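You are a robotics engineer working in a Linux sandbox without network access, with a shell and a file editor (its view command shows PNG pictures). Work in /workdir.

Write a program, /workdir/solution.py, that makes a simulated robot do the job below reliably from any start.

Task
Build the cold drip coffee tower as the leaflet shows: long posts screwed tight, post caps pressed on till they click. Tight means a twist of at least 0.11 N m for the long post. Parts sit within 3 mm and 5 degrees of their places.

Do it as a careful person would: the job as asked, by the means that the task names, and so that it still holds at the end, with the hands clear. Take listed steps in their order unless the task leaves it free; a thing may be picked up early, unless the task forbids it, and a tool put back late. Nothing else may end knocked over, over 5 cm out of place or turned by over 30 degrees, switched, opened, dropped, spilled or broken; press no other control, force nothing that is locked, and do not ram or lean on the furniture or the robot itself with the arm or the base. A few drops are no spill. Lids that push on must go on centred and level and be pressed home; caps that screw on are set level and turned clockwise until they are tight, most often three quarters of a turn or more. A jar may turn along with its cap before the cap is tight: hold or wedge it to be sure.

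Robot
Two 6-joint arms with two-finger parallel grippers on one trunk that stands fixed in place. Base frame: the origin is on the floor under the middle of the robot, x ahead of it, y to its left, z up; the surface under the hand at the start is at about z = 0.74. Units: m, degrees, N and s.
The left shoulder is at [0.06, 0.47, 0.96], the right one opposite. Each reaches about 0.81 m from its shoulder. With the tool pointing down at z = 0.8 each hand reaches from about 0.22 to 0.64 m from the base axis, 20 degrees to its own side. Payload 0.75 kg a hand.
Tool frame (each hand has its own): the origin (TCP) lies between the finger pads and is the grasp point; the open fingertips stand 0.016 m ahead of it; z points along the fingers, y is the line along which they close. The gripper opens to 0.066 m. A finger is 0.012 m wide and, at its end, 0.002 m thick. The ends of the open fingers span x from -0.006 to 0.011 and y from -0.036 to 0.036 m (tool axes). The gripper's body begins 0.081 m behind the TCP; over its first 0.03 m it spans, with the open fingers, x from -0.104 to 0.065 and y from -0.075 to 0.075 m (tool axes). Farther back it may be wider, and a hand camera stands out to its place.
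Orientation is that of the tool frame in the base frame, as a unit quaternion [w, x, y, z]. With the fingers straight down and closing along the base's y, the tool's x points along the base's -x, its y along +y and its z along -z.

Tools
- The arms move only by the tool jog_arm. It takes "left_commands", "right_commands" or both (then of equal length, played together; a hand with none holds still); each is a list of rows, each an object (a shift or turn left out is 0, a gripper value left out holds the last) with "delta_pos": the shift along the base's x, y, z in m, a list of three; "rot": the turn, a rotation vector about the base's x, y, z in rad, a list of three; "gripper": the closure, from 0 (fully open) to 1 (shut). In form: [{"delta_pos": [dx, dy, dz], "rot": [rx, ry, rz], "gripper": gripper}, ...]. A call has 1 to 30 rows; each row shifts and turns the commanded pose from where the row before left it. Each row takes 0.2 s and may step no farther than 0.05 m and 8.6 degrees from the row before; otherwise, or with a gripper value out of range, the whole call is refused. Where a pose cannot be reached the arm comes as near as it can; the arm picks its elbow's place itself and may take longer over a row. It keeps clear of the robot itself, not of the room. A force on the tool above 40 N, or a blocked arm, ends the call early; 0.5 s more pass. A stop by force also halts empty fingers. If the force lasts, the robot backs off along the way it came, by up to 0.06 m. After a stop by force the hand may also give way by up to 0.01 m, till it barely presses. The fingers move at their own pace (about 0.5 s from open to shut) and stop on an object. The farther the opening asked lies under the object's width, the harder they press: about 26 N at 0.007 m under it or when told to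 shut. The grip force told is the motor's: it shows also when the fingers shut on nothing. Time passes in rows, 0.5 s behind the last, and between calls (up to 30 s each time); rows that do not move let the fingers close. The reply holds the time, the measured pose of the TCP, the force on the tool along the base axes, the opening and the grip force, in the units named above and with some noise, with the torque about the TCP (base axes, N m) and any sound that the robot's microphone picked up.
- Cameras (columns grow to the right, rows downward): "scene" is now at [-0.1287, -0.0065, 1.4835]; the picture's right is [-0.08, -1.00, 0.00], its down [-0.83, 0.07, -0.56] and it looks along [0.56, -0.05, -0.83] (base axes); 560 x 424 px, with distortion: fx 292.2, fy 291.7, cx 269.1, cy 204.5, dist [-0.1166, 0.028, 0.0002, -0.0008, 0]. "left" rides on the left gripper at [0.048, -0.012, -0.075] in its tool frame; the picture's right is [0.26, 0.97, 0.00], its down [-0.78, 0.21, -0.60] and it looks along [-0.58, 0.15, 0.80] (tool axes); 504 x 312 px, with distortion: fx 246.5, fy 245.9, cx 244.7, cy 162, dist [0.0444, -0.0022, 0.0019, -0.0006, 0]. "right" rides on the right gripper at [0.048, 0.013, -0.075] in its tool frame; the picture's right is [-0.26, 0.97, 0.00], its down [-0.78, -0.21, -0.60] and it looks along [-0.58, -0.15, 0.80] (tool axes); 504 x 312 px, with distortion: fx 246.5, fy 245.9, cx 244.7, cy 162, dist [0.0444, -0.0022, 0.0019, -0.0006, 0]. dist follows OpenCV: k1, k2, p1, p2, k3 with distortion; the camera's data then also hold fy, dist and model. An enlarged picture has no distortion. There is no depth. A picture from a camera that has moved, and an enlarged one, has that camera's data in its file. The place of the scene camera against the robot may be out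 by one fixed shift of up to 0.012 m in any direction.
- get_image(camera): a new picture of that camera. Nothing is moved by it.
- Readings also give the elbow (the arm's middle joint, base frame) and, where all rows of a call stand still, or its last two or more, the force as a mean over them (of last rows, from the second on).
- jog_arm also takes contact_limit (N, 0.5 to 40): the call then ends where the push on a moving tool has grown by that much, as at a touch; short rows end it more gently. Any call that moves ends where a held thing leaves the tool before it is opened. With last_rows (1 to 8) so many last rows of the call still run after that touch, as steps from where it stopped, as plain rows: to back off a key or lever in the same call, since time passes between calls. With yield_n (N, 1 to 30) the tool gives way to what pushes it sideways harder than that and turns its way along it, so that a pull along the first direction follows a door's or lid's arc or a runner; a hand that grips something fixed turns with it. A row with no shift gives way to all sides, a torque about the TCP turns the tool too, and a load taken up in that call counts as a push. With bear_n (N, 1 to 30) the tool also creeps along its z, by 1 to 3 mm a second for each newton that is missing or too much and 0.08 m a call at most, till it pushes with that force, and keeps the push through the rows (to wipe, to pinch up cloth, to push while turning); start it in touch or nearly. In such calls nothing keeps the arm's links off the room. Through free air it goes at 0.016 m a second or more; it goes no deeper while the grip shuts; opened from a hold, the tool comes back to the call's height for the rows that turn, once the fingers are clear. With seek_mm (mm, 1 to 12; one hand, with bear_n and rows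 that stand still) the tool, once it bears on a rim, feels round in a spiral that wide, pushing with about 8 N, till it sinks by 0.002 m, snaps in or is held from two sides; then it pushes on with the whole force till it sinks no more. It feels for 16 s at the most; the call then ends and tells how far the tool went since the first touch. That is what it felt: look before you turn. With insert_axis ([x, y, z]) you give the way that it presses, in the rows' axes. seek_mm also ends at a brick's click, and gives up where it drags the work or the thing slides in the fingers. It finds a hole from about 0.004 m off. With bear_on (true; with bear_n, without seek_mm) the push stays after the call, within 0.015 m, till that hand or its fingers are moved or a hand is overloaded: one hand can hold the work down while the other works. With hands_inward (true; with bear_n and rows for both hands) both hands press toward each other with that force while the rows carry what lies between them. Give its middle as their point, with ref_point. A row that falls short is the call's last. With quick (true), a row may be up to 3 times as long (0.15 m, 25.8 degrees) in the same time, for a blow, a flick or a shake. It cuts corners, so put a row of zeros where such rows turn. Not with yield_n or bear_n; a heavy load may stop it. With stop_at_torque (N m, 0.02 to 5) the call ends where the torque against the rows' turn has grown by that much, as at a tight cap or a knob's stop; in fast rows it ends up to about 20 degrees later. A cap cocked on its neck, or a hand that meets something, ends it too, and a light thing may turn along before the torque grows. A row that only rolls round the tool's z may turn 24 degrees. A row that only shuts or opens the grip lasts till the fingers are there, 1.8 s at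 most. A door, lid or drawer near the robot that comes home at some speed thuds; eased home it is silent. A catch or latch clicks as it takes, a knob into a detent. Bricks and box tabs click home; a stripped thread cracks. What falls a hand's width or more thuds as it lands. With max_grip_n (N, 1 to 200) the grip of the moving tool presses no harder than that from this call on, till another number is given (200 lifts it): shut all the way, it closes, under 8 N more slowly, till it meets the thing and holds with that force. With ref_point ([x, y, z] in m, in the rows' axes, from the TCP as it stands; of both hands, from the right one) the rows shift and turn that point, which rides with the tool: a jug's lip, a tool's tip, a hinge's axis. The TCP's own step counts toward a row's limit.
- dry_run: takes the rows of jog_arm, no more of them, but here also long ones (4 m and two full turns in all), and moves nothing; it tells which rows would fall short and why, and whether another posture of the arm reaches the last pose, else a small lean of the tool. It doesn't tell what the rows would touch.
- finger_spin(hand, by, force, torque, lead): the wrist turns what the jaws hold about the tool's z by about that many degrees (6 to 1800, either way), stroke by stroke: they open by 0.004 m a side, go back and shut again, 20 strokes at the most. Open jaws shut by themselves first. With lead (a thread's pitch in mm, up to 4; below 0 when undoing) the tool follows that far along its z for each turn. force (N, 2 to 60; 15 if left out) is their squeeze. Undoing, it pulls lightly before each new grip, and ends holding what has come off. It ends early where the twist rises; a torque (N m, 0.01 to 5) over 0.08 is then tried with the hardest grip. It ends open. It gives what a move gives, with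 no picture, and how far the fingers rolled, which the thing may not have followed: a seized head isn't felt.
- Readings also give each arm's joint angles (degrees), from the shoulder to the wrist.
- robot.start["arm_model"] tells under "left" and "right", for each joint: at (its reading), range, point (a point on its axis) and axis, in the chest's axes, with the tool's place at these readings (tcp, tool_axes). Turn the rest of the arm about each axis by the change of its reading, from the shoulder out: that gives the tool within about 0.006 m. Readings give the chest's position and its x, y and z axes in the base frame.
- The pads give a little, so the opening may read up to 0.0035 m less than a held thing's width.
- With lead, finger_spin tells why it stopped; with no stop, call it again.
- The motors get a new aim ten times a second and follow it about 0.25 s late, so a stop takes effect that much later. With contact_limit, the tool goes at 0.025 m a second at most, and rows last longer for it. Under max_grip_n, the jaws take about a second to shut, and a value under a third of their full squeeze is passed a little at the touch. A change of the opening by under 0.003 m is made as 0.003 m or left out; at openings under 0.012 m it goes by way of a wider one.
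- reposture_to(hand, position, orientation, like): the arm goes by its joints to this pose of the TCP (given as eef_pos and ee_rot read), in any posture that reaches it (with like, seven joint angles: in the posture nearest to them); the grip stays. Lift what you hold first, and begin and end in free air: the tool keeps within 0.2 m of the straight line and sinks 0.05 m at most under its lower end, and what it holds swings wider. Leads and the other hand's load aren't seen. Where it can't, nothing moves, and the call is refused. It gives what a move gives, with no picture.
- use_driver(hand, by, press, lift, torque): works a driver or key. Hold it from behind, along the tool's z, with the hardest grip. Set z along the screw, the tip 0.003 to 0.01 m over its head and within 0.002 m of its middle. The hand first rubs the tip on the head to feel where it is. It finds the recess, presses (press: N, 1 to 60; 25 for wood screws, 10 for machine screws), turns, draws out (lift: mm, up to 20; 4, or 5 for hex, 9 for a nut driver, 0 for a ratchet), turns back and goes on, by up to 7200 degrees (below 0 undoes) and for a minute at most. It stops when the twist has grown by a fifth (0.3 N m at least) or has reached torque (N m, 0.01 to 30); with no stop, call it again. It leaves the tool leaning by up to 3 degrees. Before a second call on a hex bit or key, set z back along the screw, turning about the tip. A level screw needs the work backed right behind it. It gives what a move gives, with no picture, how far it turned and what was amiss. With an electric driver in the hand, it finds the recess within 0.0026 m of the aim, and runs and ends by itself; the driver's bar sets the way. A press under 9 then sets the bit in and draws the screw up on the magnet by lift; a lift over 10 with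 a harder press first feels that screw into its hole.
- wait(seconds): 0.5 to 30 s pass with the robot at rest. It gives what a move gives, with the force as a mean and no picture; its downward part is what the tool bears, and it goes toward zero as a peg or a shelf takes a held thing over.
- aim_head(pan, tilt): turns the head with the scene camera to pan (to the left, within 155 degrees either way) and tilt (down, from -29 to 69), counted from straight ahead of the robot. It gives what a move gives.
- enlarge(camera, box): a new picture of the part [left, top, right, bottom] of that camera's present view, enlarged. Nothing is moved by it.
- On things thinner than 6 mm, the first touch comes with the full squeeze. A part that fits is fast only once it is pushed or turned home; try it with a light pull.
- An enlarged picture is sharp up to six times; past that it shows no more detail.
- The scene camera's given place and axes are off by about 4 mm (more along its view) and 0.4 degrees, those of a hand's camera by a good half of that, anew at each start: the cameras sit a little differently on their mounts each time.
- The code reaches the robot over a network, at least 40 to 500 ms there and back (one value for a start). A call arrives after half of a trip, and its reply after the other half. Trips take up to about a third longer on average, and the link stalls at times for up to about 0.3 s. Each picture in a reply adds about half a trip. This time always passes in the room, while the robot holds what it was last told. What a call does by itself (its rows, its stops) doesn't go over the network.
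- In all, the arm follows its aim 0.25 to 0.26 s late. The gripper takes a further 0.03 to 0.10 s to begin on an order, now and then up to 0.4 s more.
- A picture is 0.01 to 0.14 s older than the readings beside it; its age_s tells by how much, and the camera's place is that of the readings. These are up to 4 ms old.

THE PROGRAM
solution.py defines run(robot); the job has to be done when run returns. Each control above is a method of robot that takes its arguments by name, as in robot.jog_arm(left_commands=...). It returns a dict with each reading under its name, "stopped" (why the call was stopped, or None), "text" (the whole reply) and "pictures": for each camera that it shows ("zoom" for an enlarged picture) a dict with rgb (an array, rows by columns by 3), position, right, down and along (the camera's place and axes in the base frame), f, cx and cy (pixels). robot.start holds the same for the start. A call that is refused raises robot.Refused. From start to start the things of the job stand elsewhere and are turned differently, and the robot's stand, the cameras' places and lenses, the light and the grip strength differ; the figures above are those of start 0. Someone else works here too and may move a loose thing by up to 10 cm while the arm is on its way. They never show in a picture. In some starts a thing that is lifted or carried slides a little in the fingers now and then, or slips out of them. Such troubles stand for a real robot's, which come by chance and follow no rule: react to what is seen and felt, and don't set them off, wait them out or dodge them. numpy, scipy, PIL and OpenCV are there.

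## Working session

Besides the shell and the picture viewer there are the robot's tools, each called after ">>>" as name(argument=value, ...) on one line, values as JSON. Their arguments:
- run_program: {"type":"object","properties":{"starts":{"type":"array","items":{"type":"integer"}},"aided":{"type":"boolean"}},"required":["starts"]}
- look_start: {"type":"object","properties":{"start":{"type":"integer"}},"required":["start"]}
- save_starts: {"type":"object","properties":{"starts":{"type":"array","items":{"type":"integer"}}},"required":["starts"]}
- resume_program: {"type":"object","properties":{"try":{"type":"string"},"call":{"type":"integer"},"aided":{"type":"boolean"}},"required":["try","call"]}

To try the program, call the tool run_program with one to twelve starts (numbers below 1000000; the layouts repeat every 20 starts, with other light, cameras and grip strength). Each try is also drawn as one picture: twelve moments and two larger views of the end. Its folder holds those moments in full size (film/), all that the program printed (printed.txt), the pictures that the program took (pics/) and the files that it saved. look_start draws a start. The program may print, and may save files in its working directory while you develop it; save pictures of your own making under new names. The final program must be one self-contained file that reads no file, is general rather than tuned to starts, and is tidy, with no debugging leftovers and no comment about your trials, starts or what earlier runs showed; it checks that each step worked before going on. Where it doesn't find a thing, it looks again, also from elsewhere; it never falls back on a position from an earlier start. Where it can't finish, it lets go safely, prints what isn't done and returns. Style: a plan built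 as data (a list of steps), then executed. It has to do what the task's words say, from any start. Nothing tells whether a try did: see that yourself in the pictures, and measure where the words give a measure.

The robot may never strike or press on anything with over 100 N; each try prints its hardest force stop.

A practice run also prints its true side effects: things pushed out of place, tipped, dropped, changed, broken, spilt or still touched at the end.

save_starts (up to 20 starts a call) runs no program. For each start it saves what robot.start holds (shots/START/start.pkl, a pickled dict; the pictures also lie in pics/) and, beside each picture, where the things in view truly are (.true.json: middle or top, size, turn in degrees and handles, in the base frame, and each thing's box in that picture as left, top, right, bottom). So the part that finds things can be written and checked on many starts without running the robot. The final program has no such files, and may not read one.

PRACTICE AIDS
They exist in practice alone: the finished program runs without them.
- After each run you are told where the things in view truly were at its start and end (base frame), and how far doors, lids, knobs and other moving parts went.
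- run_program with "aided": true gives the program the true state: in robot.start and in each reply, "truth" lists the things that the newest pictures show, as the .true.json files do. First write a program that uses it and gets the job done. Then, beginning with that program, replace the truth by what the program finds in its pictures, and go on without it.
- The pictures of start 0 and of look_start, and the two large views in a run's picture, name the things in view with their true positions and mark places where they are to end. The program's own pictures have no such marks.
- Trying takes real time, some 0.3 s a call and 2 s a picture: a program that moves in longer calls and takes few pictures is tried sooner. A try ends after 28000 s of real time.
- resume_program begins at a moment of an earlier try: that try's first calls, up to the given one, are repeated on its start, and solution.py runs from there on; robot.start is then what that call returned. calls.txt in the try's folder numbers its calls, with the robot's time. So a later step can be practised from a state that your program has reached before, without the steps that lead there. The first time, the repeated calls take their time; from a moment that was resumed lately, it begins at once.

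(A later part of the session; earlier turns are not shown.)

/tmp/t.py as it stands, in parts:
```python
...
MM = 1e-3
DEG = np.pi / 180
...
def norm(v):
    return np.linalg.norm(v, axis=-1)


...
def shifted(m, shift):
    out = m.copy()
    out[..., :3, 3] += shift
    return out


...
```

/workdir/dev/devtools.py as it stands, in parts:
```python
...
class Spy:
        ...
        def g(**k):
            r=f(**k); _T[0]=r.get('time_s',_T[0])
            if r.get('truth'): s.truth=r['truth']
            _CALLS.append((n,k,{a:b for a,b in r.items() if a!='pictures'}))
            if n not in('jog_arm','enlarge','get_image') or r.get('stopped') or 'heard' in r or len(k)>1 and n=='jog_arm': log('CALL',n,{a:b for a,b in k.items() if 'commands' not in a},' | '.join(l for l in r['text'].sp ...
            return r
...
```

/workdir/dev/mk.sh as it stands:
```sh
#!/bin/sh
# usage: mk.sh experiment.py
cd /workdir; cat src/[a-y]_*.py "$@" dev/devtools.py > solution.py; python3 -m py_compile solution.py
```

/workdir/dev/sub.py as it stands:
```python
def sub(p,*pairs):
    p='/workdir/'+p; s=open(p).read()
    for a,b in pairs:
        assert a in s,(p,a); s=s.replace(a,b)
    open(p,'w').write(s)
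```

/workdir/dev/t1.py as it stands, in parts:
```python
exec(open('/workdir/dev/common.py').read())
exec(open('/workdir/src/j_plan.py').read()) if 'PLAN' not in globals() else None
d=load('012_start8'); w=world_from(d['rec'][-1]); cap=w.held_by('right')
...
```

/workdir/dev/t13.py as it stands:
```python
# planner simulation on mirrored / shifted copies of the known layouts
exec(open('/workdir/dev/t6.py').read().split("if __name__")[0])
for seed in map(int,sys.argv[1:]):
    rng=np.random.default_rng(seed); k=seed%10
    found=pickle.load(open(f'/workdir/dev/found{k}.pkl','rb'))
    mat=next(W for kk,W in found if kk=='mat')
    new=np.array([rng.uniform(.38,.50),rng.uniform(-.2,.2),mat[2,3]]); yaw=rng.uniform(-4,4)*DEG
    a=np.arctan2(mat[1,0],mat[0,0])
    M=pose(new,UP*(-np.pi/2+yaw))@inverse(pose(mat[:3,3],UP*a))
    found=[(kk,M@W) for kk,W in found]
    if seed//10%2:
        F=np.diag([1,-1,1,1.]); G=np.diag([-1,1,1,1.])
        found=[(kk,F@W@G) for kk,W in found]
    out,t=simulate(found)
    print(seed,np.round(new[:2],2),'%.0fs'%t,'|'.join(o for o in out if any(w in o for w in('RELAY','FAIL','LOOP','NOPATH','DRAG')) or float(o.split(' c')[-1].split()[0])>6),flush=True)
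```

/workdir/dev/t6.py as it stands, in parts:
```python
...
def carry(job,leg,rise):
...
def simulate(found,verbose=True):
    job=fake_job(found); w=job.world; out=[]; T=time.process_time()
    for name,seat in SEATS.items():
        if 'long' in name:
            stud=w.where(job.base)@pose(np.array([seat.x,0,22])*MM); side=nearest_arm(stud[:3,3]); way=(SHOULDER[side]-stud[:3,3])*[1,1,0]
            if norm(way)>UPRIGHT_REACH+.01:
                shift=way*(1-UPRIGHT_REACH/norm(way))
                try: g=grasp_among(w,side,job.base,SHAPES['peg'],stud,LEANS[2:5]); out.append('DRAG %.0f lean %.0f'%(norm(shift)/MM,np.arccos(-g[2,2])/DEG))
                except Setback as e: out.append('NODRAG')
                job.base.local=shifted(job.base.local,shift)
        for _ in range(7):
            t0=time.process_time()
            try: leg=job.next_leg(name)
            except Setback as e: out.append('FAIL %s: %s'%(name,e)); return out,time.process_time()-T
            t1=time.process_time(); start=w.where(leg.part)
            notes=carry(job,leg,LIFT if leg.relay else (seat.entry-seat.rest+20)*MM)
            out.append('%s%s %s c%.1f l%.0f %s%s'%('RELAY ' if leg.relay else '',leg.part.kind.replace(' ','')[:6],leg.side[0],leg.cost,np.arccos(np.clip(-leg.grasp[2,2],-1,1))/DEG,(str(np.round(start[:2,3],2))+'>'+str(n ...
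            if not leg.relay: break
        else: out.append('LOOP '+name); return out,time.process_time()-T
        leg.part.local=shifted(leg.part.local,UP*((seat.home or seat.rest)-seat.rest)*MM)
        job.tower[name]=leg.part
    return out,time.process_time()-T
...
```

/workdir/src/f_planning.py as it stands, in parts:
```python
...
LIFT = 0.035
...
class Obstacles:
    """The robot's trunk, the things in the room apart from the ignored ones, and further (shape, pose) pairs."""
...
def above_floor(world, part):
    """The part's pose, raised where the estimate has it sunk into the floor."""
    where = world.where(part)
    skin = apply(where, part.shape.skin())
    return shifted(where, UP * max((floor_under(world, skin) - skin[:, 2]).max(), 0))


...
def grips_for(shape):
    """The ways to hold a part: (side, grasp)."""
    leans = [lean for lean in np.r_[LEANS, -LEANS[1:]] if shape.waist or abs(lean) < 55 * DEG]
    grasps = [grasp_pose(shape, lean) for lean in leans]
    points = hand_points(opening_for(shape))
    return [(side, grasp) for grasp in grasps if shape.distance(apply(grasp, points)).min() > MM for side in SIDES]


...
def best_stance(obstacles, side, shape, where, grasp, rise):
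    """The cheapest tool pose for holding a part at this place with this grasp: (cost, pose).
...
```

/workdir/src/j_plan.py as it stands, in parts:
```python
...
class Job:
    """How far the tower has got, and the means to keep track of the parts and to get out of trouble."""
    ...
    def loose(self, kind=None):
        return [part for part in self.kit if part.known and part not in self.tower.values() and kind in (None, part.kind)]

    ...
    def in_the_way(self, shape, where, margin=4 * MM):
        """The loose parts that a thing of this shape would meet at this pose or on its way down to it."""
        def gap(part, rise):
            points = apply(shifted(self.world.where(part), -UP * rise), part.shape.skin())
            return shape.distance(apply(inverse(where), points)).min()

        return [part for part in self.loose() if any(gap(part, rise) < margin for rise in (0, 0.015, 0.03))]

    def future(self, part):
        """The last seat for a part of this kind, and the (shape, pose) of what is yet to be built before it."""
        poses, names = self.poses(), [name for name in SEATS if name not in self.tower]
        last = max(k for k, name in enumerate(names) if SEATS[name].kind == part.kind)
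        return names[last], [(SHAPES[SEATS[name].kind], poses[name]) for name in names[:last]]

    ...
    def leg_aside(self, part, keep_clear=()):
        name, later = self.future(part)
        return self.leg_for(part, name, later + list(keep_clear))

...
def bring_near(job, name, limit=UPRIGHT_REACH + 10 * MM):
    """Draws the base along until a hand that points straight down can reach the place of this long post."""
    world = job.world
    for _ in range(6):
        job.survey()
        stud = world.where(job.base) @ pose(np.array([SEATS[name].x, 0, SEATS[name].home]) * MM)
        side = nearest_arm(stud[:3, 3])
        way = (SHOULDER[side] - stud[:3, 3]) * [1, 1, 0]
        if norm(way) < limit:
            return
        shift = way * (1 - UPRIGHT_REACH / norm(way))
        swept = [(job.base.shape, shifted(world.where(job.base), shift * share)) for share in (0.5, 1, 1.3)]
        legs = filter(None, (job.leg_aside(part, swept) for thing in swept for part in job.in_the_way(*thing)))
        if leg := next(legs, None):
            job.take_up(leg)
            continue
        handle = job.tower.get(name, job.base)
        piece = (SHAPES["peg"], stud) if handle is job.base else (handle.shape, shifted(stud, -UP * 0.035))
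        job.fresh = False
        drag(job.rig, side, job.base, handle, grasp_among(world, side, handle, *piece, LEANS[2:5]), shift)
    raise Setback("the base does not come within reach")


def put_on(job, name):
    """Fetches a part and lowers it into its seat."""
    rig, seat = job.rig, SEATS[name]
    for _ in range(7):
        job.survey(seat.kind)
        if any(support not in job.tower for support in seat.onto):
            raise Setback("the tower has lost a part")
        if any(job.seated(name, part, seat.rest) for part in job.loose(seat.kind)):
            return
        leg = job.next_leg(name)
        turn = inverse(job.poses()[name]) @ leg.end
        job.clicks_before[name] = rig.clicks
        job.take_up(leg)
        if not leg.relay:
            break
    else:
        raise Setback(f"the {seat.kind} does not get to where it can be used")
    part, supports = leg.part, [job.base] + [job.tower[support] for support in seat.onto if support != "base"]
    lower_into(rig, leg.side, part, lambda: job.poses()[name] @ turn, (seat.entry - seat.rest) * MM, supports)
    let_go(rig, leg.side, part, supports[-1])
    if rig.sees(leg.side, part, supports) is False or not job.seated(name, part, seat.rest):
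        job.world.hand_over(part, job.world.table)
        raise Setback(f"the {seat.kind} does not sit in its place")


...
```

```bash
cd /workdir && sed -i "s/        job.tower\[name\]=leg.part/        job.tower[name]=leg.part; w.hand_over(leg.part,job.base)/" dev/t6.py && cat > dev/t15.py <<'EOF'
src=open('/workdir/dev/t13.py').read()
exec(src.split("for seed")[0])
_b=Job.boxed_in
def boxed_in(self,part):
    r=_b(self,part)
    where, obstacles = above_floor(self.world, part), Obstacles(self.world, self.loose(), self.future(part)[1])
    if part.kind=='cap' and norm((where - self.world.where(self.base))[:2, 3])<.12:
        print(len(self.tower),np.round(where[:2,3],3),r,min(best_stance(obstacles, side, part.shape, where, grasp, LIFT)[0] for side, grasp in grips_for(part.shape) if grasp[2, 2] < -0.7), r and bool(self.leg_aside(part)))
    return r
Job.boxed_in=boxed_in
exec("for seed"+src.split("for seed")[1])
EOF
timeout 500 python3 dev/t15.py 38 18 28 | cut -c1-400
```

```text
1 [0.39 0.08] False 0.5648086618167032 False
2 [0.39 0.08] True inf False
3 [0.39 0.08] True inf False
4 [0.39 0.08] True inf False
5 [0.39 0.08] True inf False
6 [0.39 0.08] True inf False
7 [0.39 0.08] True inf False
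8 [0.39 0.08] True inf False
9 [0.39 0.08] True inf False
9 [0.39 0.08] True inf False
38 [ 0.44 -0.1 ] 46s DRAG 31 lean 20|RELAY shelf r c6.2 l0 [ 0.49 -0.28]>[ 0.35 -0.04]t0t4+0|FAIL second cap: there is no way to carry the cap
1 [ 0.38 -0.11] True inf False
2 [ 0.38 -0.11] True inf False
3 [ 0.38 -0.11] True inf False
4 [ 0.38 -0.11] True inf False
5 [ 0.38 -0.11] True inf False
6 [ 0.38 -0.11] True inf False
7 [ 0.38 -0.11] True inf False
8 [ 0.38 -0.11] True inf False
8 [ 0.38 -0.11] True inf False
9 [ 0.38 -0.11] True inf False
18 [0.43 0.09] 48s DRAG 35 lean 20|RELAY shortp l c5.1 l0 [0.52 0.15]>[0.32 0.07]t0t6+0|shelf l c11.2 l50 t4+1|FAIL second cap: there is no way to carry the cap
1 [0.44 0.17] False 0.5654579558328421 False
2 [0.44 0.17] True inf False
3 [0.44 0.17] True inf False
4 [0.44 0.17] True inf False
5 [0.44 0.17] True inf False
6 [0.44 0.17] True inf False
7 [0.44 0.17] True inf False
7 [0.44 0.17] True inf False
8 [0.44 0.17] True inf False
9 [0.44 0.17] True inf False
9 [0.44 0.17] True inf False
9 [0.44 0.17] True inf False
28 [0.48 0.15] 55s DRAG 29 lean 20|RELAY shortp r c5.8 l30 [ 0.59 -0.07]>[0.42 0.01]t0t8+0|shortp r c6.7 l50 |RELAY lid l c8.2 l30 [ 0.44 -0.1 ]>[0.51 0.43]t0t6+1|RELAY shelf r c7.0 l0 [ 0.51 -0.2 ]>[ 0.44 -0.07]t0|cap l c7.0 l30 |FAIL second cap: there is no way to carry the cap
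```

```bash
cd /workdir && cat > /tmp/e.py <<'EOF'
import sys; sys.path.insert(0,'/workdir/dev')
from sub import sub
sub('src/j_plan.py',
('''        legs = filter(None, (job.leg_aside(part, swept) for thing in swept for part in job.in_the_way(*thing)))
        if leg := next(legs, None):''','''        blocking = dict.fromkeys(part for thing in swept for part in job.in_the_way(*thing, margin=12 * MM))
        if leg := next(filter(None, (job.leg_aside(part, swept) for part in blocking)), None):'''))
s=open('dev/t6.py').read()
a=s.index("        if 'long' in name:"); b=s.index("        for _ in range(7):")
s=s[:a]+'''        if 'long' in name:
            global drag
            def drag(rig,side,base,handle,g,shift):
                out.append('DRAG %.0f lean %.0f'%(norm(shift)/MM,np.arccos(-g[2,2])/DEG)); base.local=shifted(base.local,shift)
            def take_up(leg): carry(job,leg,LIFT); out.append('RELAY aside '+leg.part.kind)
            job.survey=lambda *a:None; job.take_up=take_up; job.rig=None
            try: bring_near(job,name)
            except Setback as e: out.append('NODRAG')
'''+s[b:]
open('dev/t6.py','w').write(s)
EOF
python3 /tmp/e.py; timeout 500 python3 dev/t15.py 38 18 28 | cut -c1-400
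```

```text
1 [0.39 0.08] False 0.5648086618167032 False
38 [ 0.44 -0.1 ] 29s RELAY aside cap|DRAG 31 lean 20|RELAY shelf r c8.0 l0 [ 0.49 -0.28]>[ 0.43 -0.1 ]t0
18 [0.43 0.09] 34s RELAY aside cap|RELAY aside stem filter|DRAG 35 lean 20|RELAY shortp l c5.1 l0 [0.52 0.15]>[0.32 0.07]t0t4+0|shelf l c11.2 l50 |cap r c9.2 l40 t6+1
1 [0.44 0.17] False 0.5654579558328421 False
28 [0.48 0.15] 35s RELAY aside cap|RELAY aside stem filter|DRAG 29 lean 20|RELAY shortp r c5.8 l30 [ 0.59 -0.07]>[0.42 0.01]t0t5+0|shortp r c6.7 l50 |RELAY lid l c8.2 l30 [ 0.44 -0.1 ]>[0.51 0.43]t0|RELAY shelf r c7.0 l0 [ 0.51 -0.2 ]>[ 0.44 -0.07]t0|cap l c6.9 l30 
```

```bash
cd /workdir && sh dev/mk.sh dev/x0.py && cat dev/devtools.py | head -120
```

```text
# ======== dev only
import pickle, time, threading, os, sys, traceback, types
np.set_printoptions(precision=2,suppress=True,linewidth=220)
KIND={'drip tower base':'base','small carafe':'carafe','tower shelf':'shelf','wooden lid':'lid','post cap':'cap','grey drying mat':'mat','coffee tower leaflet':'leaflet'}
U=np.repeat([DEG,MM],3)
_L=[]; _REC=[]; _OFF=[0]
os.makedirs('ov',exist_ok=True); os.makedirs('ck',exist_ok=True)
_LOG=open('log.txt','w',buffering=1)
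def _n(): return len(_CALLS)+_OFF[0]
def log(*a): print('[%d %.0f]'%(_n(),_T[0]),*a,file=_LOG)
_CALLS=[]; _T=[0]
class _P(pickle.Pickler):
    def persistent_id(s,o):
        if isinstance(o,Spy): return 'robot'
        if isinstance(o,(type,types.FunctionType)) and _G.get(o.__name__) is o: return o.__name__
class _Q(pickle.Unpickler):
    def persistent_load(s,n): return s.robot if n=='robot' else _G[n]
def trace(what,*a):
    if what=='fit': _L.append(a[1:])
    elif what in('tint','board'): pass
    elif what=='look':
        rig,pic,subj=a; w=rig.world
        im=np.clip(pic.rgb,0,255).astype(np.uint8); big=im.shape[1]>600
        if big: cv2.imwrite('ov/%03d_raw.png'%_n(),im[:,:,::-1])
        last=list({id(x[0]):x for x in _L if x[0].found}.values()) if big or len(_L)>20 else list(_L)
        for part,fit,bl,mv in last:
            for x,y in visible_outline(pic,part.shape,fit.where,bl).pixels: cv2.circle(im,(int(x*16),int(y*16)),10,(0,255,0) if fit.good else (255,0,0),-1,cv2.LINE_AA,4)
        cv2.imwrite('ov/%03d.jpg'%_n(),im[:,:,::-1],[cv2.IMWRITE_JPEG_QUALITY,85])
        log('look',pic.camera,int(pic.focal),' '.join('%s%s%s:%.2f/%d/%.1f'%('MOVED ' if mv else '' if f.good else '!','*' if p in subj else '',p.kind.replace(' ','')[:6],f.support,f.count,f.surprise) for p,f,bl,mv in last))
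        _REC.append(dict(call=_n(),camera=pic.camera,given=pic.given,focal=pic.focal,centre=pic.centre,joints=dict(w.joints),reading=dict(w.reading),gap=dict(w.gap),cam=w.camera(pic)[0],ways={h:rig.ways[h].copy() for h in SIDES},
            parts=[(p.kind,w.where(p),p.carrier if p.carrier in SIDES else None) for p in w.parts],fits=[(w.parts.index(p) if p in w.parts else -1,f.where,f.support,f.count,f.good) for p,f,bl,mv in last]))
        _L.clear()
    elif what=='follow':
        rig,side,path=a; r=rig.world.reading[side]; q=joints_for(side,r); want=forward(side,path[-1])[0]
        log('  move',side,len(path),'q',np.round(q/DEG).astype(int),'dq',(q-path[-1])/DEG,'dp',np.round((r-want)[:3,3]/MM,1),'w',''.join('-0+'[int(v)+1] for v in rig.ways[side]),'F',np.round(rig.reply[side+'_wrist_force']).astype(int),rig.reply['stopped'] or '')
    elif what=='SURVEY':
        job=a[0]; w=job.world
        log('SURVEY lost',[p.kind for p in w.stock if not p.found],'tower',len(job.tower),' | '.join('%s %s'%(p.kind[:7],np.round(apply(w.where(p),p.shape.middle)/MM).astype(int))+(' t%d'%(tilt(w.where(p))/DEG) if tilt(w.where(p))>.06 else '') for p in [job.base]+job.kit if p.found and (p is job.base or p not in job.tower.values())))
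    elif what=='LEG':
        job,leg=a; w=job.world; t=w.where(leg.part)@leg.grasp; e=leg.end@leg.grasp
        log('LEG',leg.part.kind,leg.side,'RELAY' if leg.relay else '','cost %.1f'%leg.cost,'grasp lean %.0f'%(np.arccos(np.clip(-leg.grasp[2,2],-1,1))/DEG),'from',np.round(w.where(leg.part)[:3,3]/MM),np.round(joints_for(leg.side,t)/DEG),'to',np.round(leg.end[:3,3]/MM),np.round(joints_for(leg.side,e)/DEG))
    elif what=='STEP':
        job,step=a; log('STEP',step,'cpu %.0f'%time.process_time())
        with open('ck/%d.pkl'%_n(),'wb') as f:
            reply=job.rig.reply; job.rig.reply={k:v for k,v in reply.items() if k!='pictures'}
            lenses=job.rig.lenses; job.rig.lenses={c:{k:v for k,v in d.items() if k!='rgb'} for c,d in lenses.items()}
            _P(f).dump(job); job.rig.reply=reply; job.rig.lenses=lenses
        if str(step)==_G.get('STOP_AT'): raise SystemExit
    else: log(what,*a)
class Spy:
    def __init__(s,r): s._r=r; s.start=r.start; s.Refused=r.Refused; s.truth=r.start.get('truth')
    def __getattr__(s,n):
        f=getattr(s._r,n)
        def g(**k):
            r=f(**k); _T[0]=r.get('time_s',_T[0])
            if r.get('truth'): s.truth=r['truth']
            _CALLS.append((n,k,{a:b for a,b in r.items() if a!='pictures'}))
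            if n not in('jog_arm','enlarge','get_image') or r.get('stopped') or 'heard' in r or len(k)>1 and n=='jog_arm': log('CALL',n,{a:b for a,b in k.items() if 'commands' not in a},' | '.join(l for l in r['text'].split('\n') if not l.startswith(('left_','right_','chest','head pan','time_s','truth'))))
            return r
        return g
def truth_of(rig,part):
    c=apply(rig.world.where(part),part.shape.middle)
    ts=[t for t in (rig.robot.truth or []) if KIND.get(t['name'],t['name'])==part.kind and 'centre' in t]
    if not ts: return None
    t=min(ts,key=lambda t:norm(c-t['centre'])); return '%s true %s tilt %s yaw %s est-true %s tilt %.1f'%(part.kind,t['centre'],t.get('tilt'),t.get('yaw'),np.round((c-t['centre'])/MM,1),tilt(rig.world.where(part))/DEG)
def calib(w):
    for h in SIDES: log(h,w.state[w.arm_error[h]]/DEG,'cam',w.state[w.camera_error[h]]/U,'+-',np.sqrt(np.diag(w.cov))[w.camera_error[h]]/U)
    log('scene',w.state[w.camera_error['scene']]/U,'table',to_twist(w.table.local)/U)
_G=globals(); _run=run; _init=Job.__init__
if _G.get('CKPT'):
    def _resume(job,robot):
        import io,base64,zlib
        q=_Q(io.BytesIO(zlib.decompress(base64.b64decode(CKPT)))); q.robot=robot; job.__dict__.update(q.load().__dict__); _OFF[0]=CKCALL
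        log('resumed; pose differences',[np.round((read_pose(robot.start,h)-job.world.reading[h])[:3,3]/MM,1) for h in SIDES] if 'left_eef_pos' in robot.start else list(robot.start))
    Job.__init__=_resume
def run(robot):
    def dump(): pickle.dump(dict(calls=_CALLS,rec=_REC,off=_OFF[0]),open('rec.pkl','wb'))
    def bark():
        print('WATCHDOG',flush=True)
        for f in sys._current_frames().values(): traceback.print_stack(f,file=sys.stdout)
        sys.stdout.flush(); dump(); os._exit(3)
    cv2.setNumThreads(1)
    t=threading.Timer(int(_G.get('DOG',6000)),bark); t.daemon=True; t.start(); t0=time.time()
    try: _run(Spy(robot))
    except SystemExit: pass
    except Exception: traceback.print_exc(file=_LOG); print(traceback.format_exc()[-600:])
    finally: t.cancel(); dump(); log('end real %.0f cpu %.0f'%(time.time()-t0,time.process_time()))
```

>>> run_program(starts=[22,23,25,26,27,28], aided=true)

```text
start 22: the program ran to its end; ended at 1365 s after 1022 calls; force stops 0; side effects: none; picture: runs/017_start22/film.png
truly, at the start (base frame, m): drip tower base middle [0.464, 0.016, 0.765], turned -89.0 degrees; small carafe middle [0.3, 0.027, 0.781], turned -81.0 degrees; short post middle [0.518, -0.153, 0.794], turned -89.0 degrees; tower shelf middle [0.361, 0.392, 0.753], turned -137.0 degrees; short post middle [0.52, -0.213, 0.794], turned -89.0 degrees; tower shelf middle [0.493, -0.328, 0.754], turned -68.0 degrees; filter cup middle [0.429, 0.178, 0.776], turned -175.0 degrees; stem filter middle [0.605, 0.348, 0.752], turned 98.0 degrees; water cup middle [0.338, -0.061, 0.784], turned 97.0 degrees; wooden lid middle [0.437, -0.16, 0.762], turned -29.0 degrees; long post middle [0.51, 0.187, 0.806], turned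 -89.0 degrees; post cap middle [0.371, -0.158, 0.757], turned -48.0 degrees; long post middle [0.508, 0.247, 0.806], turned -89.0 degrees; post cap middle [0.466, 0.251, 0.757], turned 18.0 degrees; grey drying mat middle [0.419, 0.015, 0.749], turned -89.0 degrees
truly, at the end (base frame, m): drip tower base middle [0.454, 0.013, 0.765], turned -92.0 degrees; small carafe middle [0.454, 0.013, 0.798], turned -69.0 degrees; short post middle [0.451, -0.057, 0.918], turned -77.0 degrees; tower shelf middle [0.453, 0.014, 0.866], turned -92.0 degrees; short post middle [0.457, 0.083, 0.918], turned 178.0 degrees; tower shelf middle [0.454, 0.013, 0.948], turned -93.0 degrees; filter cup middle [0.452, 0.015, 0.88], turned -178.0 degrees; stem filter middle [0.452, 0.015, 0.887], turned 32.0 degrees; water cup middle [0.455, 0.013, 0.97], turned 94.0 degrees; wooden lid middle [0.454, 0.013, 1.013], turned -62.0 degrees; long post middle [0.451, -0.057, 0.829], turned 122.0 degrees; post cap middle [0.451, -0.057, 0.964], turned -40.0 degrees; long post middle [0.457, 0.083, 0.829], turned -91.0 degrees; post cap middle [0.457, 0.083, 0.964], turned -1.0 degrees
put on: second long post: the long post does not show in the hand
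put on: second long post: a pose is out of reach of the left arm
put on: stem filter: the right arm was stopped: stopped in row 5 (right hand): the held thing left the tool; the commanded pose is now the measured one
put on: upper shelf: the right arm was stopped: stopped in row 4 (right hand): the held thing left the tool; the commanded pose is now the measured one
press home: second cap: the cap has not clicked home
The tower is built.

start 23: the program ran to its end; ended at 1389 s after 910 calls; force stops 0; side effects: none; picture: runs/017_start23/film.png
truly, at the start (base frame, m): drip tower base middle [0.477, -0.146, 0.765], turned 89.0 degrees; small carafe middle [0.322, -0.022, 0.781], turned 34.0 degrees; short post middle [0.52, -0.31, 0.794], turned -90.0 degrees; tower shelf middle [0.423, 0.236, 0.753], turned -166.0 degrees; short post middle [0.52, -0.37, 0.794], turned -90.0 degrees; tower shelf middle [0.475, -0.519, 0.753], turned 144.0 degrees; filter cup middle [0.463, 0.071, 0.776], turned -109.0 degrees; stem filter middle [0.291, 0.047, 0.779], turned 90.0 degrees; water cup middle [0.366, -0.137, 0.784], turned 44.0 degrees; wooden lid middle [0.457, -0.383, 0.762], turned -164.0 degrees; long post middle [0.52, 0.03, 0.806], turned -90.0 degrees; post cap middle [0.364, 0.06, 0.757], turned -137.0 degrees; long post middle [0.52, 0.09, 0.806], turned -90.0 degrees; post cap middle [0.308, -0.447, 0.757], turned -37.0 degrees; grey drying mat middle [0.425, -0.14, 0.749], turned -90.0 degrees; coffee tower leaflet middle [0.69, -0.129, 0.873], turned -89.0 degrees
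truly, at the end (base frame, m): drip tower base middle [0.47, -0.142, 0.765], turned 91.0 degrees; small carafe middle [0.471, -0.143, 0.798], turned 20.0 degrees; short post middle [0.471, -0.212, 0.918], turned -46.0 degrees; tower shelf middle [0.47, -0.143, 0.948], turned 91.0 degrees; short post middle [0.469, -0.072, 0.918], turned -74.0 degrees; tower shelf middle [0.471, -0.142, 0.866], turned -89.0 degrees; filter cup middle [0.472, -0.142, 0.88], turned -76.0 degrees; water cup middle [0.47, -0.143, 0.97], turned 18.0 degrees; wooden lid middle [0.47, -0.142, 1.013], turned -117.0 degrees; long post middle [0.469, -0.072, 0.829], turned -47.0 degrees; post cap middle [0.469, -0.072, 0.964], turned -163.0 degrees; long post middle [0.471, -0.212, 0.829], turned -1.0 degrees; post cap middle [0.471, -0.212, 0.964], turned -19.0 degrees
put on: upper shelf: the shelf does not come down on the mat
The tower is built.

start 25: the program ran to its end; ended at 1154 s after 927 calls; force stops 1, the hardest at 40 N; side effects: none; picture: runs/017_start25/film.png
truly, at the start (base frame, m): drip tower base middle [0.469, -0.046, 0.765], turned 108.0 degrees; small carafe middle [0.378, 0.134, 0.781], turned -173.0 degrees; short post middle [0.507, -0.198, 0.794], turned -91.0 degrees; tower shelf middle [0.508, 0.324, 0.754], turned 98.0 degrees; short post middle [0.506, -0.258, 0.794], turned -91.0 degrees; tower shelf middle [0.375, -0.383, 0.754], turned -2.0 degrees; filter cup middle [0.349, 0.245, 0.776], turned -105.0 degrees; stem filter middle [0.297, 0.078, 0.779], turned 158.0 degrees; water cup middle [0.297, -0.164, 0.784], turned 105.0 degrees; wooden lid middle [0.347, -0.278, 0.762], turned -39.0 degrees; long post middle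 [0.514, 0.142, 0.806], turned -91.0 degrees; post cap middle [0.281, -0.084, 0.757], turned -31.0 degrees; long post middle [0.515, 0.202, 0.806], turned -91.0 degrees; post cap middle [0.451, -0.225, 0.757], turned 111.0 degrees; grey drying mat middle [0.416, -0.026, 0.749], turned -91.0 degrees; coffee tower leaflet middle [0.685, -0.044, 0.873], turned -92.0 degrees
truly, at the end (base frame, m): drip tower base middle [0.452, -0.027, 0.765], turned 111.0 degrees; small carafe middle [0.451, -0.026, 0.798], turned -166.0 degrees; short post middle [0.426, 0.039, 0.918], turned -86.0 degrees; tower shelf middle [0.452, -0.026, 0.866], turned 111.0 degrees; short post middle [0.477, -0.092, 0.918], turned -86.0 degrees; tower shelf middle [0.451, -0.027, 0.948], turned -69.0 degrees; filter cup middle [0.453, -0.026, 0.88], turned -85.0 degrees; stem filter middle [0.454, -0.025, 0.887], turned 132.0 degrees; water cup middle [0.451, -0.026, 0.97], turned 55.0 degrees; wooden lid middle [0.451, -0.025, 1.013], turned -153.0 degrees; long post middle [0.477, -0.092, 0.829], turned 167.0 degrees; post cap middle [0.426, 0.039, 0.964], turned 5.0 degrees; long post middle [0.427, 0.039, 0.829], turned -114.0 degrees; post cap middle [0.477, -0.092, 0.964], turned 117.0 degrees
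put on: carafe: the carafe is not where it was
put on: lower shelf: the right arm was stopped: stopped in row 6 (right hand): the held thing left the tool; the commanded pose is now the measured one
The tower is built.

start 26: the program ran to its end; ended at 996 s after 868 calls; force stops 0; side effects: none; picture: runs/017_start26/film.png
truly, at the start (base frame, m): drip tower base middle [0.421, -0.185, 0.765], turned -89.0 degrees; small carafe middle [0.283, -0.015, 0.781], turned -53.0 degrees; short post middle [0.472, -0.354, 0.794], turned -89.0 degrees; tower shelf middle [0.395, 0.181, 0.754], turned -14.0 degrees; short post middle [0.473, -0.414, 0.794], turned -89.0 degrees; tower shelf middle [0.443, -0.523, 0.754], turned -25.0 degrees; filter cup middle [0.387, 0.037, 0.776], turned 61.0 degrees; stem filter middle [0.312, -0.092, 0.779], turned 71.0 degrees; water cup middle [0.265, -0.414, 0.784], turned 133.0 degrees; wooden lid middle [0.402, -0.364, 0.762], turned -152.0 degrees; long post middle [0.469, -0.014, 0.806], turned -89.0 degrees; post cap middle [0.264, -0.278, 0.757], turned -135.0 degrees; long post middle [0.468, 0.046, 0.806], turned -89.0 degrees; post cap middle [0.295, -0.193, 0.757], turned -69.0 degrees; grey drying mat middle [0.376, -0.185, 0.749], turned -89.0 degrees; coffee tower leaflet middle [0.638, -0.198, 0.873], turned -89.0 degrees
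truly, at the end (base frame, m): drip tower base middle [0.418, -0.187, 0.765], turned -89.0 degrees; small carafe middle [0.419, -0.187, 0.798], turned -68.0 degrees; short post middle [0.419, -0.257, 0.918], turned -46.0 degrees; tower shelf middle [0.418, -0.187, 0.948], turned -89.0 degrees; short post middle [0.417, -0.117, 0.918], turned -90.0 degrees; tower shelf middle [0.418, -0.187, 0.866], turned 90.0 degrees; filter cup middle [0.417, -0.188, 0.88], turned 91.0 degrees; water cup middle [0.418, -0.187, 0.97], turned 164.0 degrees; wooden lid middle [0.417, -0.187, 1.013], turned -76.0 degrees; long post middle [0.417, -0.117, 0.829], turned -104.0 degrees; post cap middle [0.419, -0.257, 0.964], turned -121.0 degrees; long post middle [0.419, -0.257, 0.829], turned -149.0 degrees; post cap middle [0.417, -0.117, 0.964], turned -55.0 degrees
The tower is built.

start 27: the program ran to its end; ended at 1310 s after 1049 calls; force stops 0; side effects: none; picture: runs/017_start27/film.png
truly, at the start (base frame, m): drip tower base middle [0.504, -0.121, 0.765], turned 87.0 degrees; small carafe middle [0.374, -0.133, 0.781], turned -3.0 degrees; short post middle [0.571, -0.267, 0.794], turned -91.0 degrees; tower shelf middle [0.572, 0.284, 0.752], turned -178.0 degrees; short post middle [0.57, -0.327, 0.794], turned -91.0 degrees; tower shelf middle [0.539, -0.469, 0.754], turned 21.0 degrees; filter cup middle [0.514, 0.144, 0.776], turned 115.0 degrees; stem filter middle [0.422, 0.138, 0.779], turned 94.0 degrees; water cup middle [0.353, -0.408, 0.784], turned 92.0 degrees; wooden lid middle [0.462, -0.353, 0.762], turned -3.0 degrees; long post middle [0.578, 0.072, 0.806], turned -91.0 degrees; post cap middle [0.406, 0.057, 0.757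], turned 103.0 degrees; long post middle [0.58, 0.132, 0.806], turned -91.0 degrees; post cap middle [0.344, -0.05, 0.757], turned 60.0 degrees; grey drying mat middle [0.48, -0.095, 0.749], turned -91.0 degrees
truly, at the end (base frame, m): drip tower base middle [0.475, -0.138, 0.765], turned 101.0 degrees; small carafe middle [0.475, -0.137, 0.798], turned 7.0 degrees; short post middle [0.462, -0.069, 0.918], turned -53.0 degrees; tower shelf middle [0.474, -0.137, 0.948], turned 101.0 degrees; short post middle [0.488, -0.206, 0.918], turned -111.0 degrees; tower shelf middle [0.475, -0.138, 0.866], turned 101.0 degrees; filter cup middle [0.475, -0.137, 0.88], turned 178.0 degrees; stem filter middle [0.474, -0.137, 0.887], turned 45.0 degrees; water cup middle [0.474, -0.137, 0.97], turned 73.0 degrees; wooden lid middle [0.473, -0.137, 1.013], turned -8.0 degrees; long post middle [0.462, -0.069, 0.829], turned -111.0 degrees; post cap middle [0.488, -0.206, 0.964], turned -5.0 degrees; long post middle [0.488, -0.206, 0.829], turned -125.0 degrees; post cap middle [0.462, -0.069, 0.964], turned 40.0 degrees
The tower is built.

start 28: the program ran to its end; ended at 1028 s after 877 calls; force stops 0; side effects: none; picture: runs/017_start28/film.png
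truly, at the start (base frame, m): drip tower base middle [0.463, -0.013, 0.765], turned -93.0 degrees; small carafe middle [0.337, 0.216, 0.781], turned 105.0 degrees; short post middle [0.505, -0.185, 0.794], turned -93.0 degrees; tower shelf middle [0.499, 0.365, 0.753], turned 114.0 degrees; short post middle [0.503, -0.245, 0.794], turned -93.0 degrees; tower shelf middle [0.417, -0.362, 0.754], turned 173.0 degrees; filter cup middle [0.428, 0.194, 0.776], turned -106.0 degrees; stem filter middle [0.361, 0.094, 0.779], turned -66.0 degrees; water cup middle [0.306, -0.086, 0.784], turned -52.0 degrees; wooden lid middle [0.356, -0.26, 0.762], turned 155.0 degrees; long post middle [0.521, 0.155, 0.806], turned -93.0 degrees; post cap middle [0.44, -0.171, 0.757], turned 74.0 degrees; long post middle [0.524, 0.214, 0.806], turned -93.0 degrees; post cap middle [0.373, 0.01, 0.757], turned 48.0 degrees; grey drying mat middle [0.418, -0.011, 0.749], turned -93.0 degrees; coffee tower leaflet middle [0.699, 0.008, 0.873], turned -94.0 degrees
truly, at the end (base frame, m): drip tower base middle [0.452, -0.019, 0.765], turned -96.0 degrees; small carafe middle [0.452, -0.019, 0.798], turned 129.0 degrees; short post middle [0.444, -0.088, 0.918], turned -101.0 degrees; tower shelf middle [0.451, -0.018, 0.948], turned -96.0 degrees; short post middle [0.46, 0.051, 0.918], turned -115.0 degrees; tower shelf middle [0.452, -0.019, 0.866], turned -96.0 degrees; filter cup middle [0.453, -0.019, 0.88], turned -85.0 degrees; water cup middle [0.451, -0.019, 0.97], turned -61.0 degrees; wooden lid middle [0.451, -0.02, 1.013], turned -106.0 degrees; long post middle [0.444, -0.088, 0.829], turned -24.0 degrees; post cap middle [0.46, 0.051, 0.964], turned 9.0 degrees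; long post middle [0.459, 0.051, 0.829], turned -119.0 degrees; post cap middle [0.444, -0.088, 0.964], turned 152.0 degrees
The tower is built.
```

```bash
cd /workdir && rm -rf src_bak_017 && cp -r src src_bak_017 && for s in 22 23 25 26 27 28; do echo "== $s"; grep -E "SETBACK|heard|DOUBT|wiggled|MOVED|stopped" runs/017_start$s/log.txt | grep -v "look \(left\|right\|scene\)" | cut -c1-200 | head -40; done
```

```text
== 22
[144 236] CALL jog_arm {'stop_at_torque': 0.1} left joints allow a turn about the tool's z of: [160.0, -180.0] | stopped in row 18 (left hand): the torque grew by the amount asked; the commanded pose 
[189 293] SETBACK put on: second long post the long post does not show in the hand
[209 324] SETBACK put on: second long post a pose is out of reach of the left arm
[316 484] CALL jog_arm {'stop_at_torque': 0.1} right joints allow a turn about the tool's z of: [130.0, -210.0] | stopped in row 21 (right hand): the torque grew by the amount asked; the commanded pos
[528 750] CALL jog_arm {} right joints allow a turn about the tool's z of: [230.0, -120.0] | stopped in row 5 (right hand): the held thing left the tool; the commanded pose is now the measured one
[528 750]   move right 37 q [ 58  43  65  34  42 -54] dq [ 53.73   8.27 -40.31  -6.52 -46.67 -84.35] dp [-16.5 430.8  52.9] w -++--- F [-2 -2  0] stopped in row 5 (right hand): the held thing left the
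[528 750] SETBACK put on: stem filter the right arm was stopped: stopped in row 5 (right hand): the held thing left the tool; the commanded pose is now the measured one
[706 976] CALL jog_arm {} right joints allow a turn about the tool's z of: [50.0, -290.0] | stopped in row 4 (right hand): the held thing left the tool; the commanded pose is now the measured one
[706 976]   move right 3 q [ 31  36  93 -35  60 120] dq [-0.03 -0.17 -0.45  0.05  0.07 -0.08] dp [2.6 1.4 3. ] w ---++- F [-1 -1  0] stopped in row 4 (right hand): the held thing left the tool; the co
[706 976] SETBACK put on: upper shelf the right arm was stopped: stopped in row 4 (right hand): the held thing left the tool; the commanded pose is now the measured one
[818 1113] CALL jog_arm {} left joints allow a turn about the tool's z of: [170.0, -170.0] | heard: snap
[890 1201] SETBACK press home: second cap the cap has not clicked home
[916 1236] CALL jog_arm {} right joints allow a turn about the tool's z of: [170.0, -170.0] | heard: snap
== 23
[81 155] wiggled [-0.01  0.81  1.08 -4.58  5.81  1.03]
[144 266] CALL jog_arm {'stop_at_torque': 0.1} right joints allow a turn about the tool's z of: [160.0, -180.0] | stopped in row 18 (right hand): the torque grew by the amount asked; the commanded pos
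[259 464] CALL jog_arm {'stop_at_torque': 0.1} right joints allow a turn about the tool's z of: [140.0, -210.0] | stopped in row 20 (right hand): the torque grew by the amount asked; the commanded pos
[276 487] CALL jog_arm {'stop_at_torque': 0.1} right joints allow a turn about the tool's z of: [330.0, -20.0] | stopped in row 3 (right hand): the torque grew by the amount asked; the commanded pose 
[609 960] SETBACK put on: upper shelf the shelf does not come down on the mat
[741 1157] CALL jog_arm {} right joints allow a turn about the tool's z of: [170.0, -170.0] | heard: snap
[804 1244] CALL jog_arm {} right joints allow a turn about the tool's z of: [170.0, -180.0] | heard: snap
[862 1319] DOUBT second cap 0.37179488 78
== 25
[85 140] wiggled [-0.29  0.02  0.2  -0.2  -0.88  1.09]
[151 240] CALL jog_arm {'stop_at_torque': 0.1} right joints allow a turn about the tool's z of: [130.0, -210.0] | stopped in row 20 (right hand): the torque grew by the amount asked; the commanded pos
[289 424] CALL jog_arm {'stop_at_torque': 0.1} left joints allow a turn about the tool's z of: [150.0, -200.0] | stopped in row 19 (left hand): the torque grew by the amount asked; the commanded pose 
[315 453] SETBACK put on: carafe the carafe is not where it was
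[328 464] DOUBT carafe 0.12420304 141
[389 538] CALL jog_arm {} right joints allow a turn about the tool's z of: [160.0, -180.0] | stopped in row 6 (right hand): the held thing left the tool; the commanded pose is now the measured one
[389 538]   move right 5 q [ 14  28 111   3  59  11] dq [-0.05  0.29 -0.19 -0.15  0.18  0.1 ] dp [ 0.  -0.7 -1. ] w ----++ F [2 1 0] stopped in row 6 (right hand): the held thing left the tool; the co
[389 538] SETBACK put on: lower shelf the right arm was stopped: stopped in row 6 (right hand): the held thing left the tool; the commanded pose is now the measured one
[737 929] CALL jog_arm {} right joints allow a turn about the tool's z of: [170.0, -170.0] | heard: snap
[805 1007] CALL jog_arm {} left joints allow a turn about the tool's z of: [180.0, -170.0] | heard: snap | stops so far: 1, the hardest at 40 N | stopped in row 3 (left hand): the force on the tool pa
[850 1064] wiggled [-0.72 -0.52 -0.    1.84 -0.98 12.64]
[852 1072] wiggled [ 0.35 -0.02 -0.04  1.32  0.67  1.47]
== 26
[145 211] CALL jog_arm {'stop_at_torque': 0.1} right joints allow a turn about the tool's z of: [130.0, -210.0] | stopped in row 20 (right hand): the torque grew by the amount asked; the commanded pos
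[258 360] CALL jog_arm {'stop_at_torque': 0.1} right joints allow a turn about the tool's z of: [140.0, -210.0] | stopped in row 20 (right hand): the torque grew by the amount asked; the commanded pos
[695 822] CALL jog_arm {} right joints allow a turn about the tool's z of: [170.0, -170.0] | heard: snap
[760 891] CALL jog_arm {} right joints allow a turn about the tool's z of: [170.0, -180.0] | heard: snap
== 27
[177 276] CALL jog_arm {'stop_at_torque': 0.1} right joints allow a turn about the tool's z of: [140.0, -200.0] | stopped in row 19 (right hand): the torque grew by the amount asked; the commanded pos
[359 516] CALL jog_arm {'stop_at_torque': 0.1} right joints allow a turn about the tool's z of: [150.0, -190.0] | stopped in row 18 (right hand): the torque grew by the amount asked; the commanded pos
[877 1118] CALL jog_arm {} right joints allow a turn about the tool's z of: [170.0, -170.0] | heard: snap
[942 1194] CALL jog_arm {} right joints allow a turn about the tool's z of: [170.0, -170.0] | heard: snap
== 28
[144 206] CALL jog_arm {'stop_at_torque': 0.1} left joints allow a turn about the tool's z of: [140.0, -200.0] | stopped in row 20 (left hand): the torque grew by the amount asked; the commanded pose 
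[263 370] CALL jog_arm {'stop_at_torque': 0.1} right joints allow a turn about the tool's z of: [130.0, -220.0] | stopped in row 21 (right hand): the torque grew by the amount asked; the commanded pos
[691 822] CALL jog_arm {} left joints allow a turn about the tool's z of: [170.0, -180.0] | heard: snap
[765 910] CALL jog_arm {} right joints allow a turn about the tool's z of: [170.0, -170.0] | heard: snap
[810 964] wiggled [ 0.91  0.27 -0.15  0.41  0.85 13.64]
```

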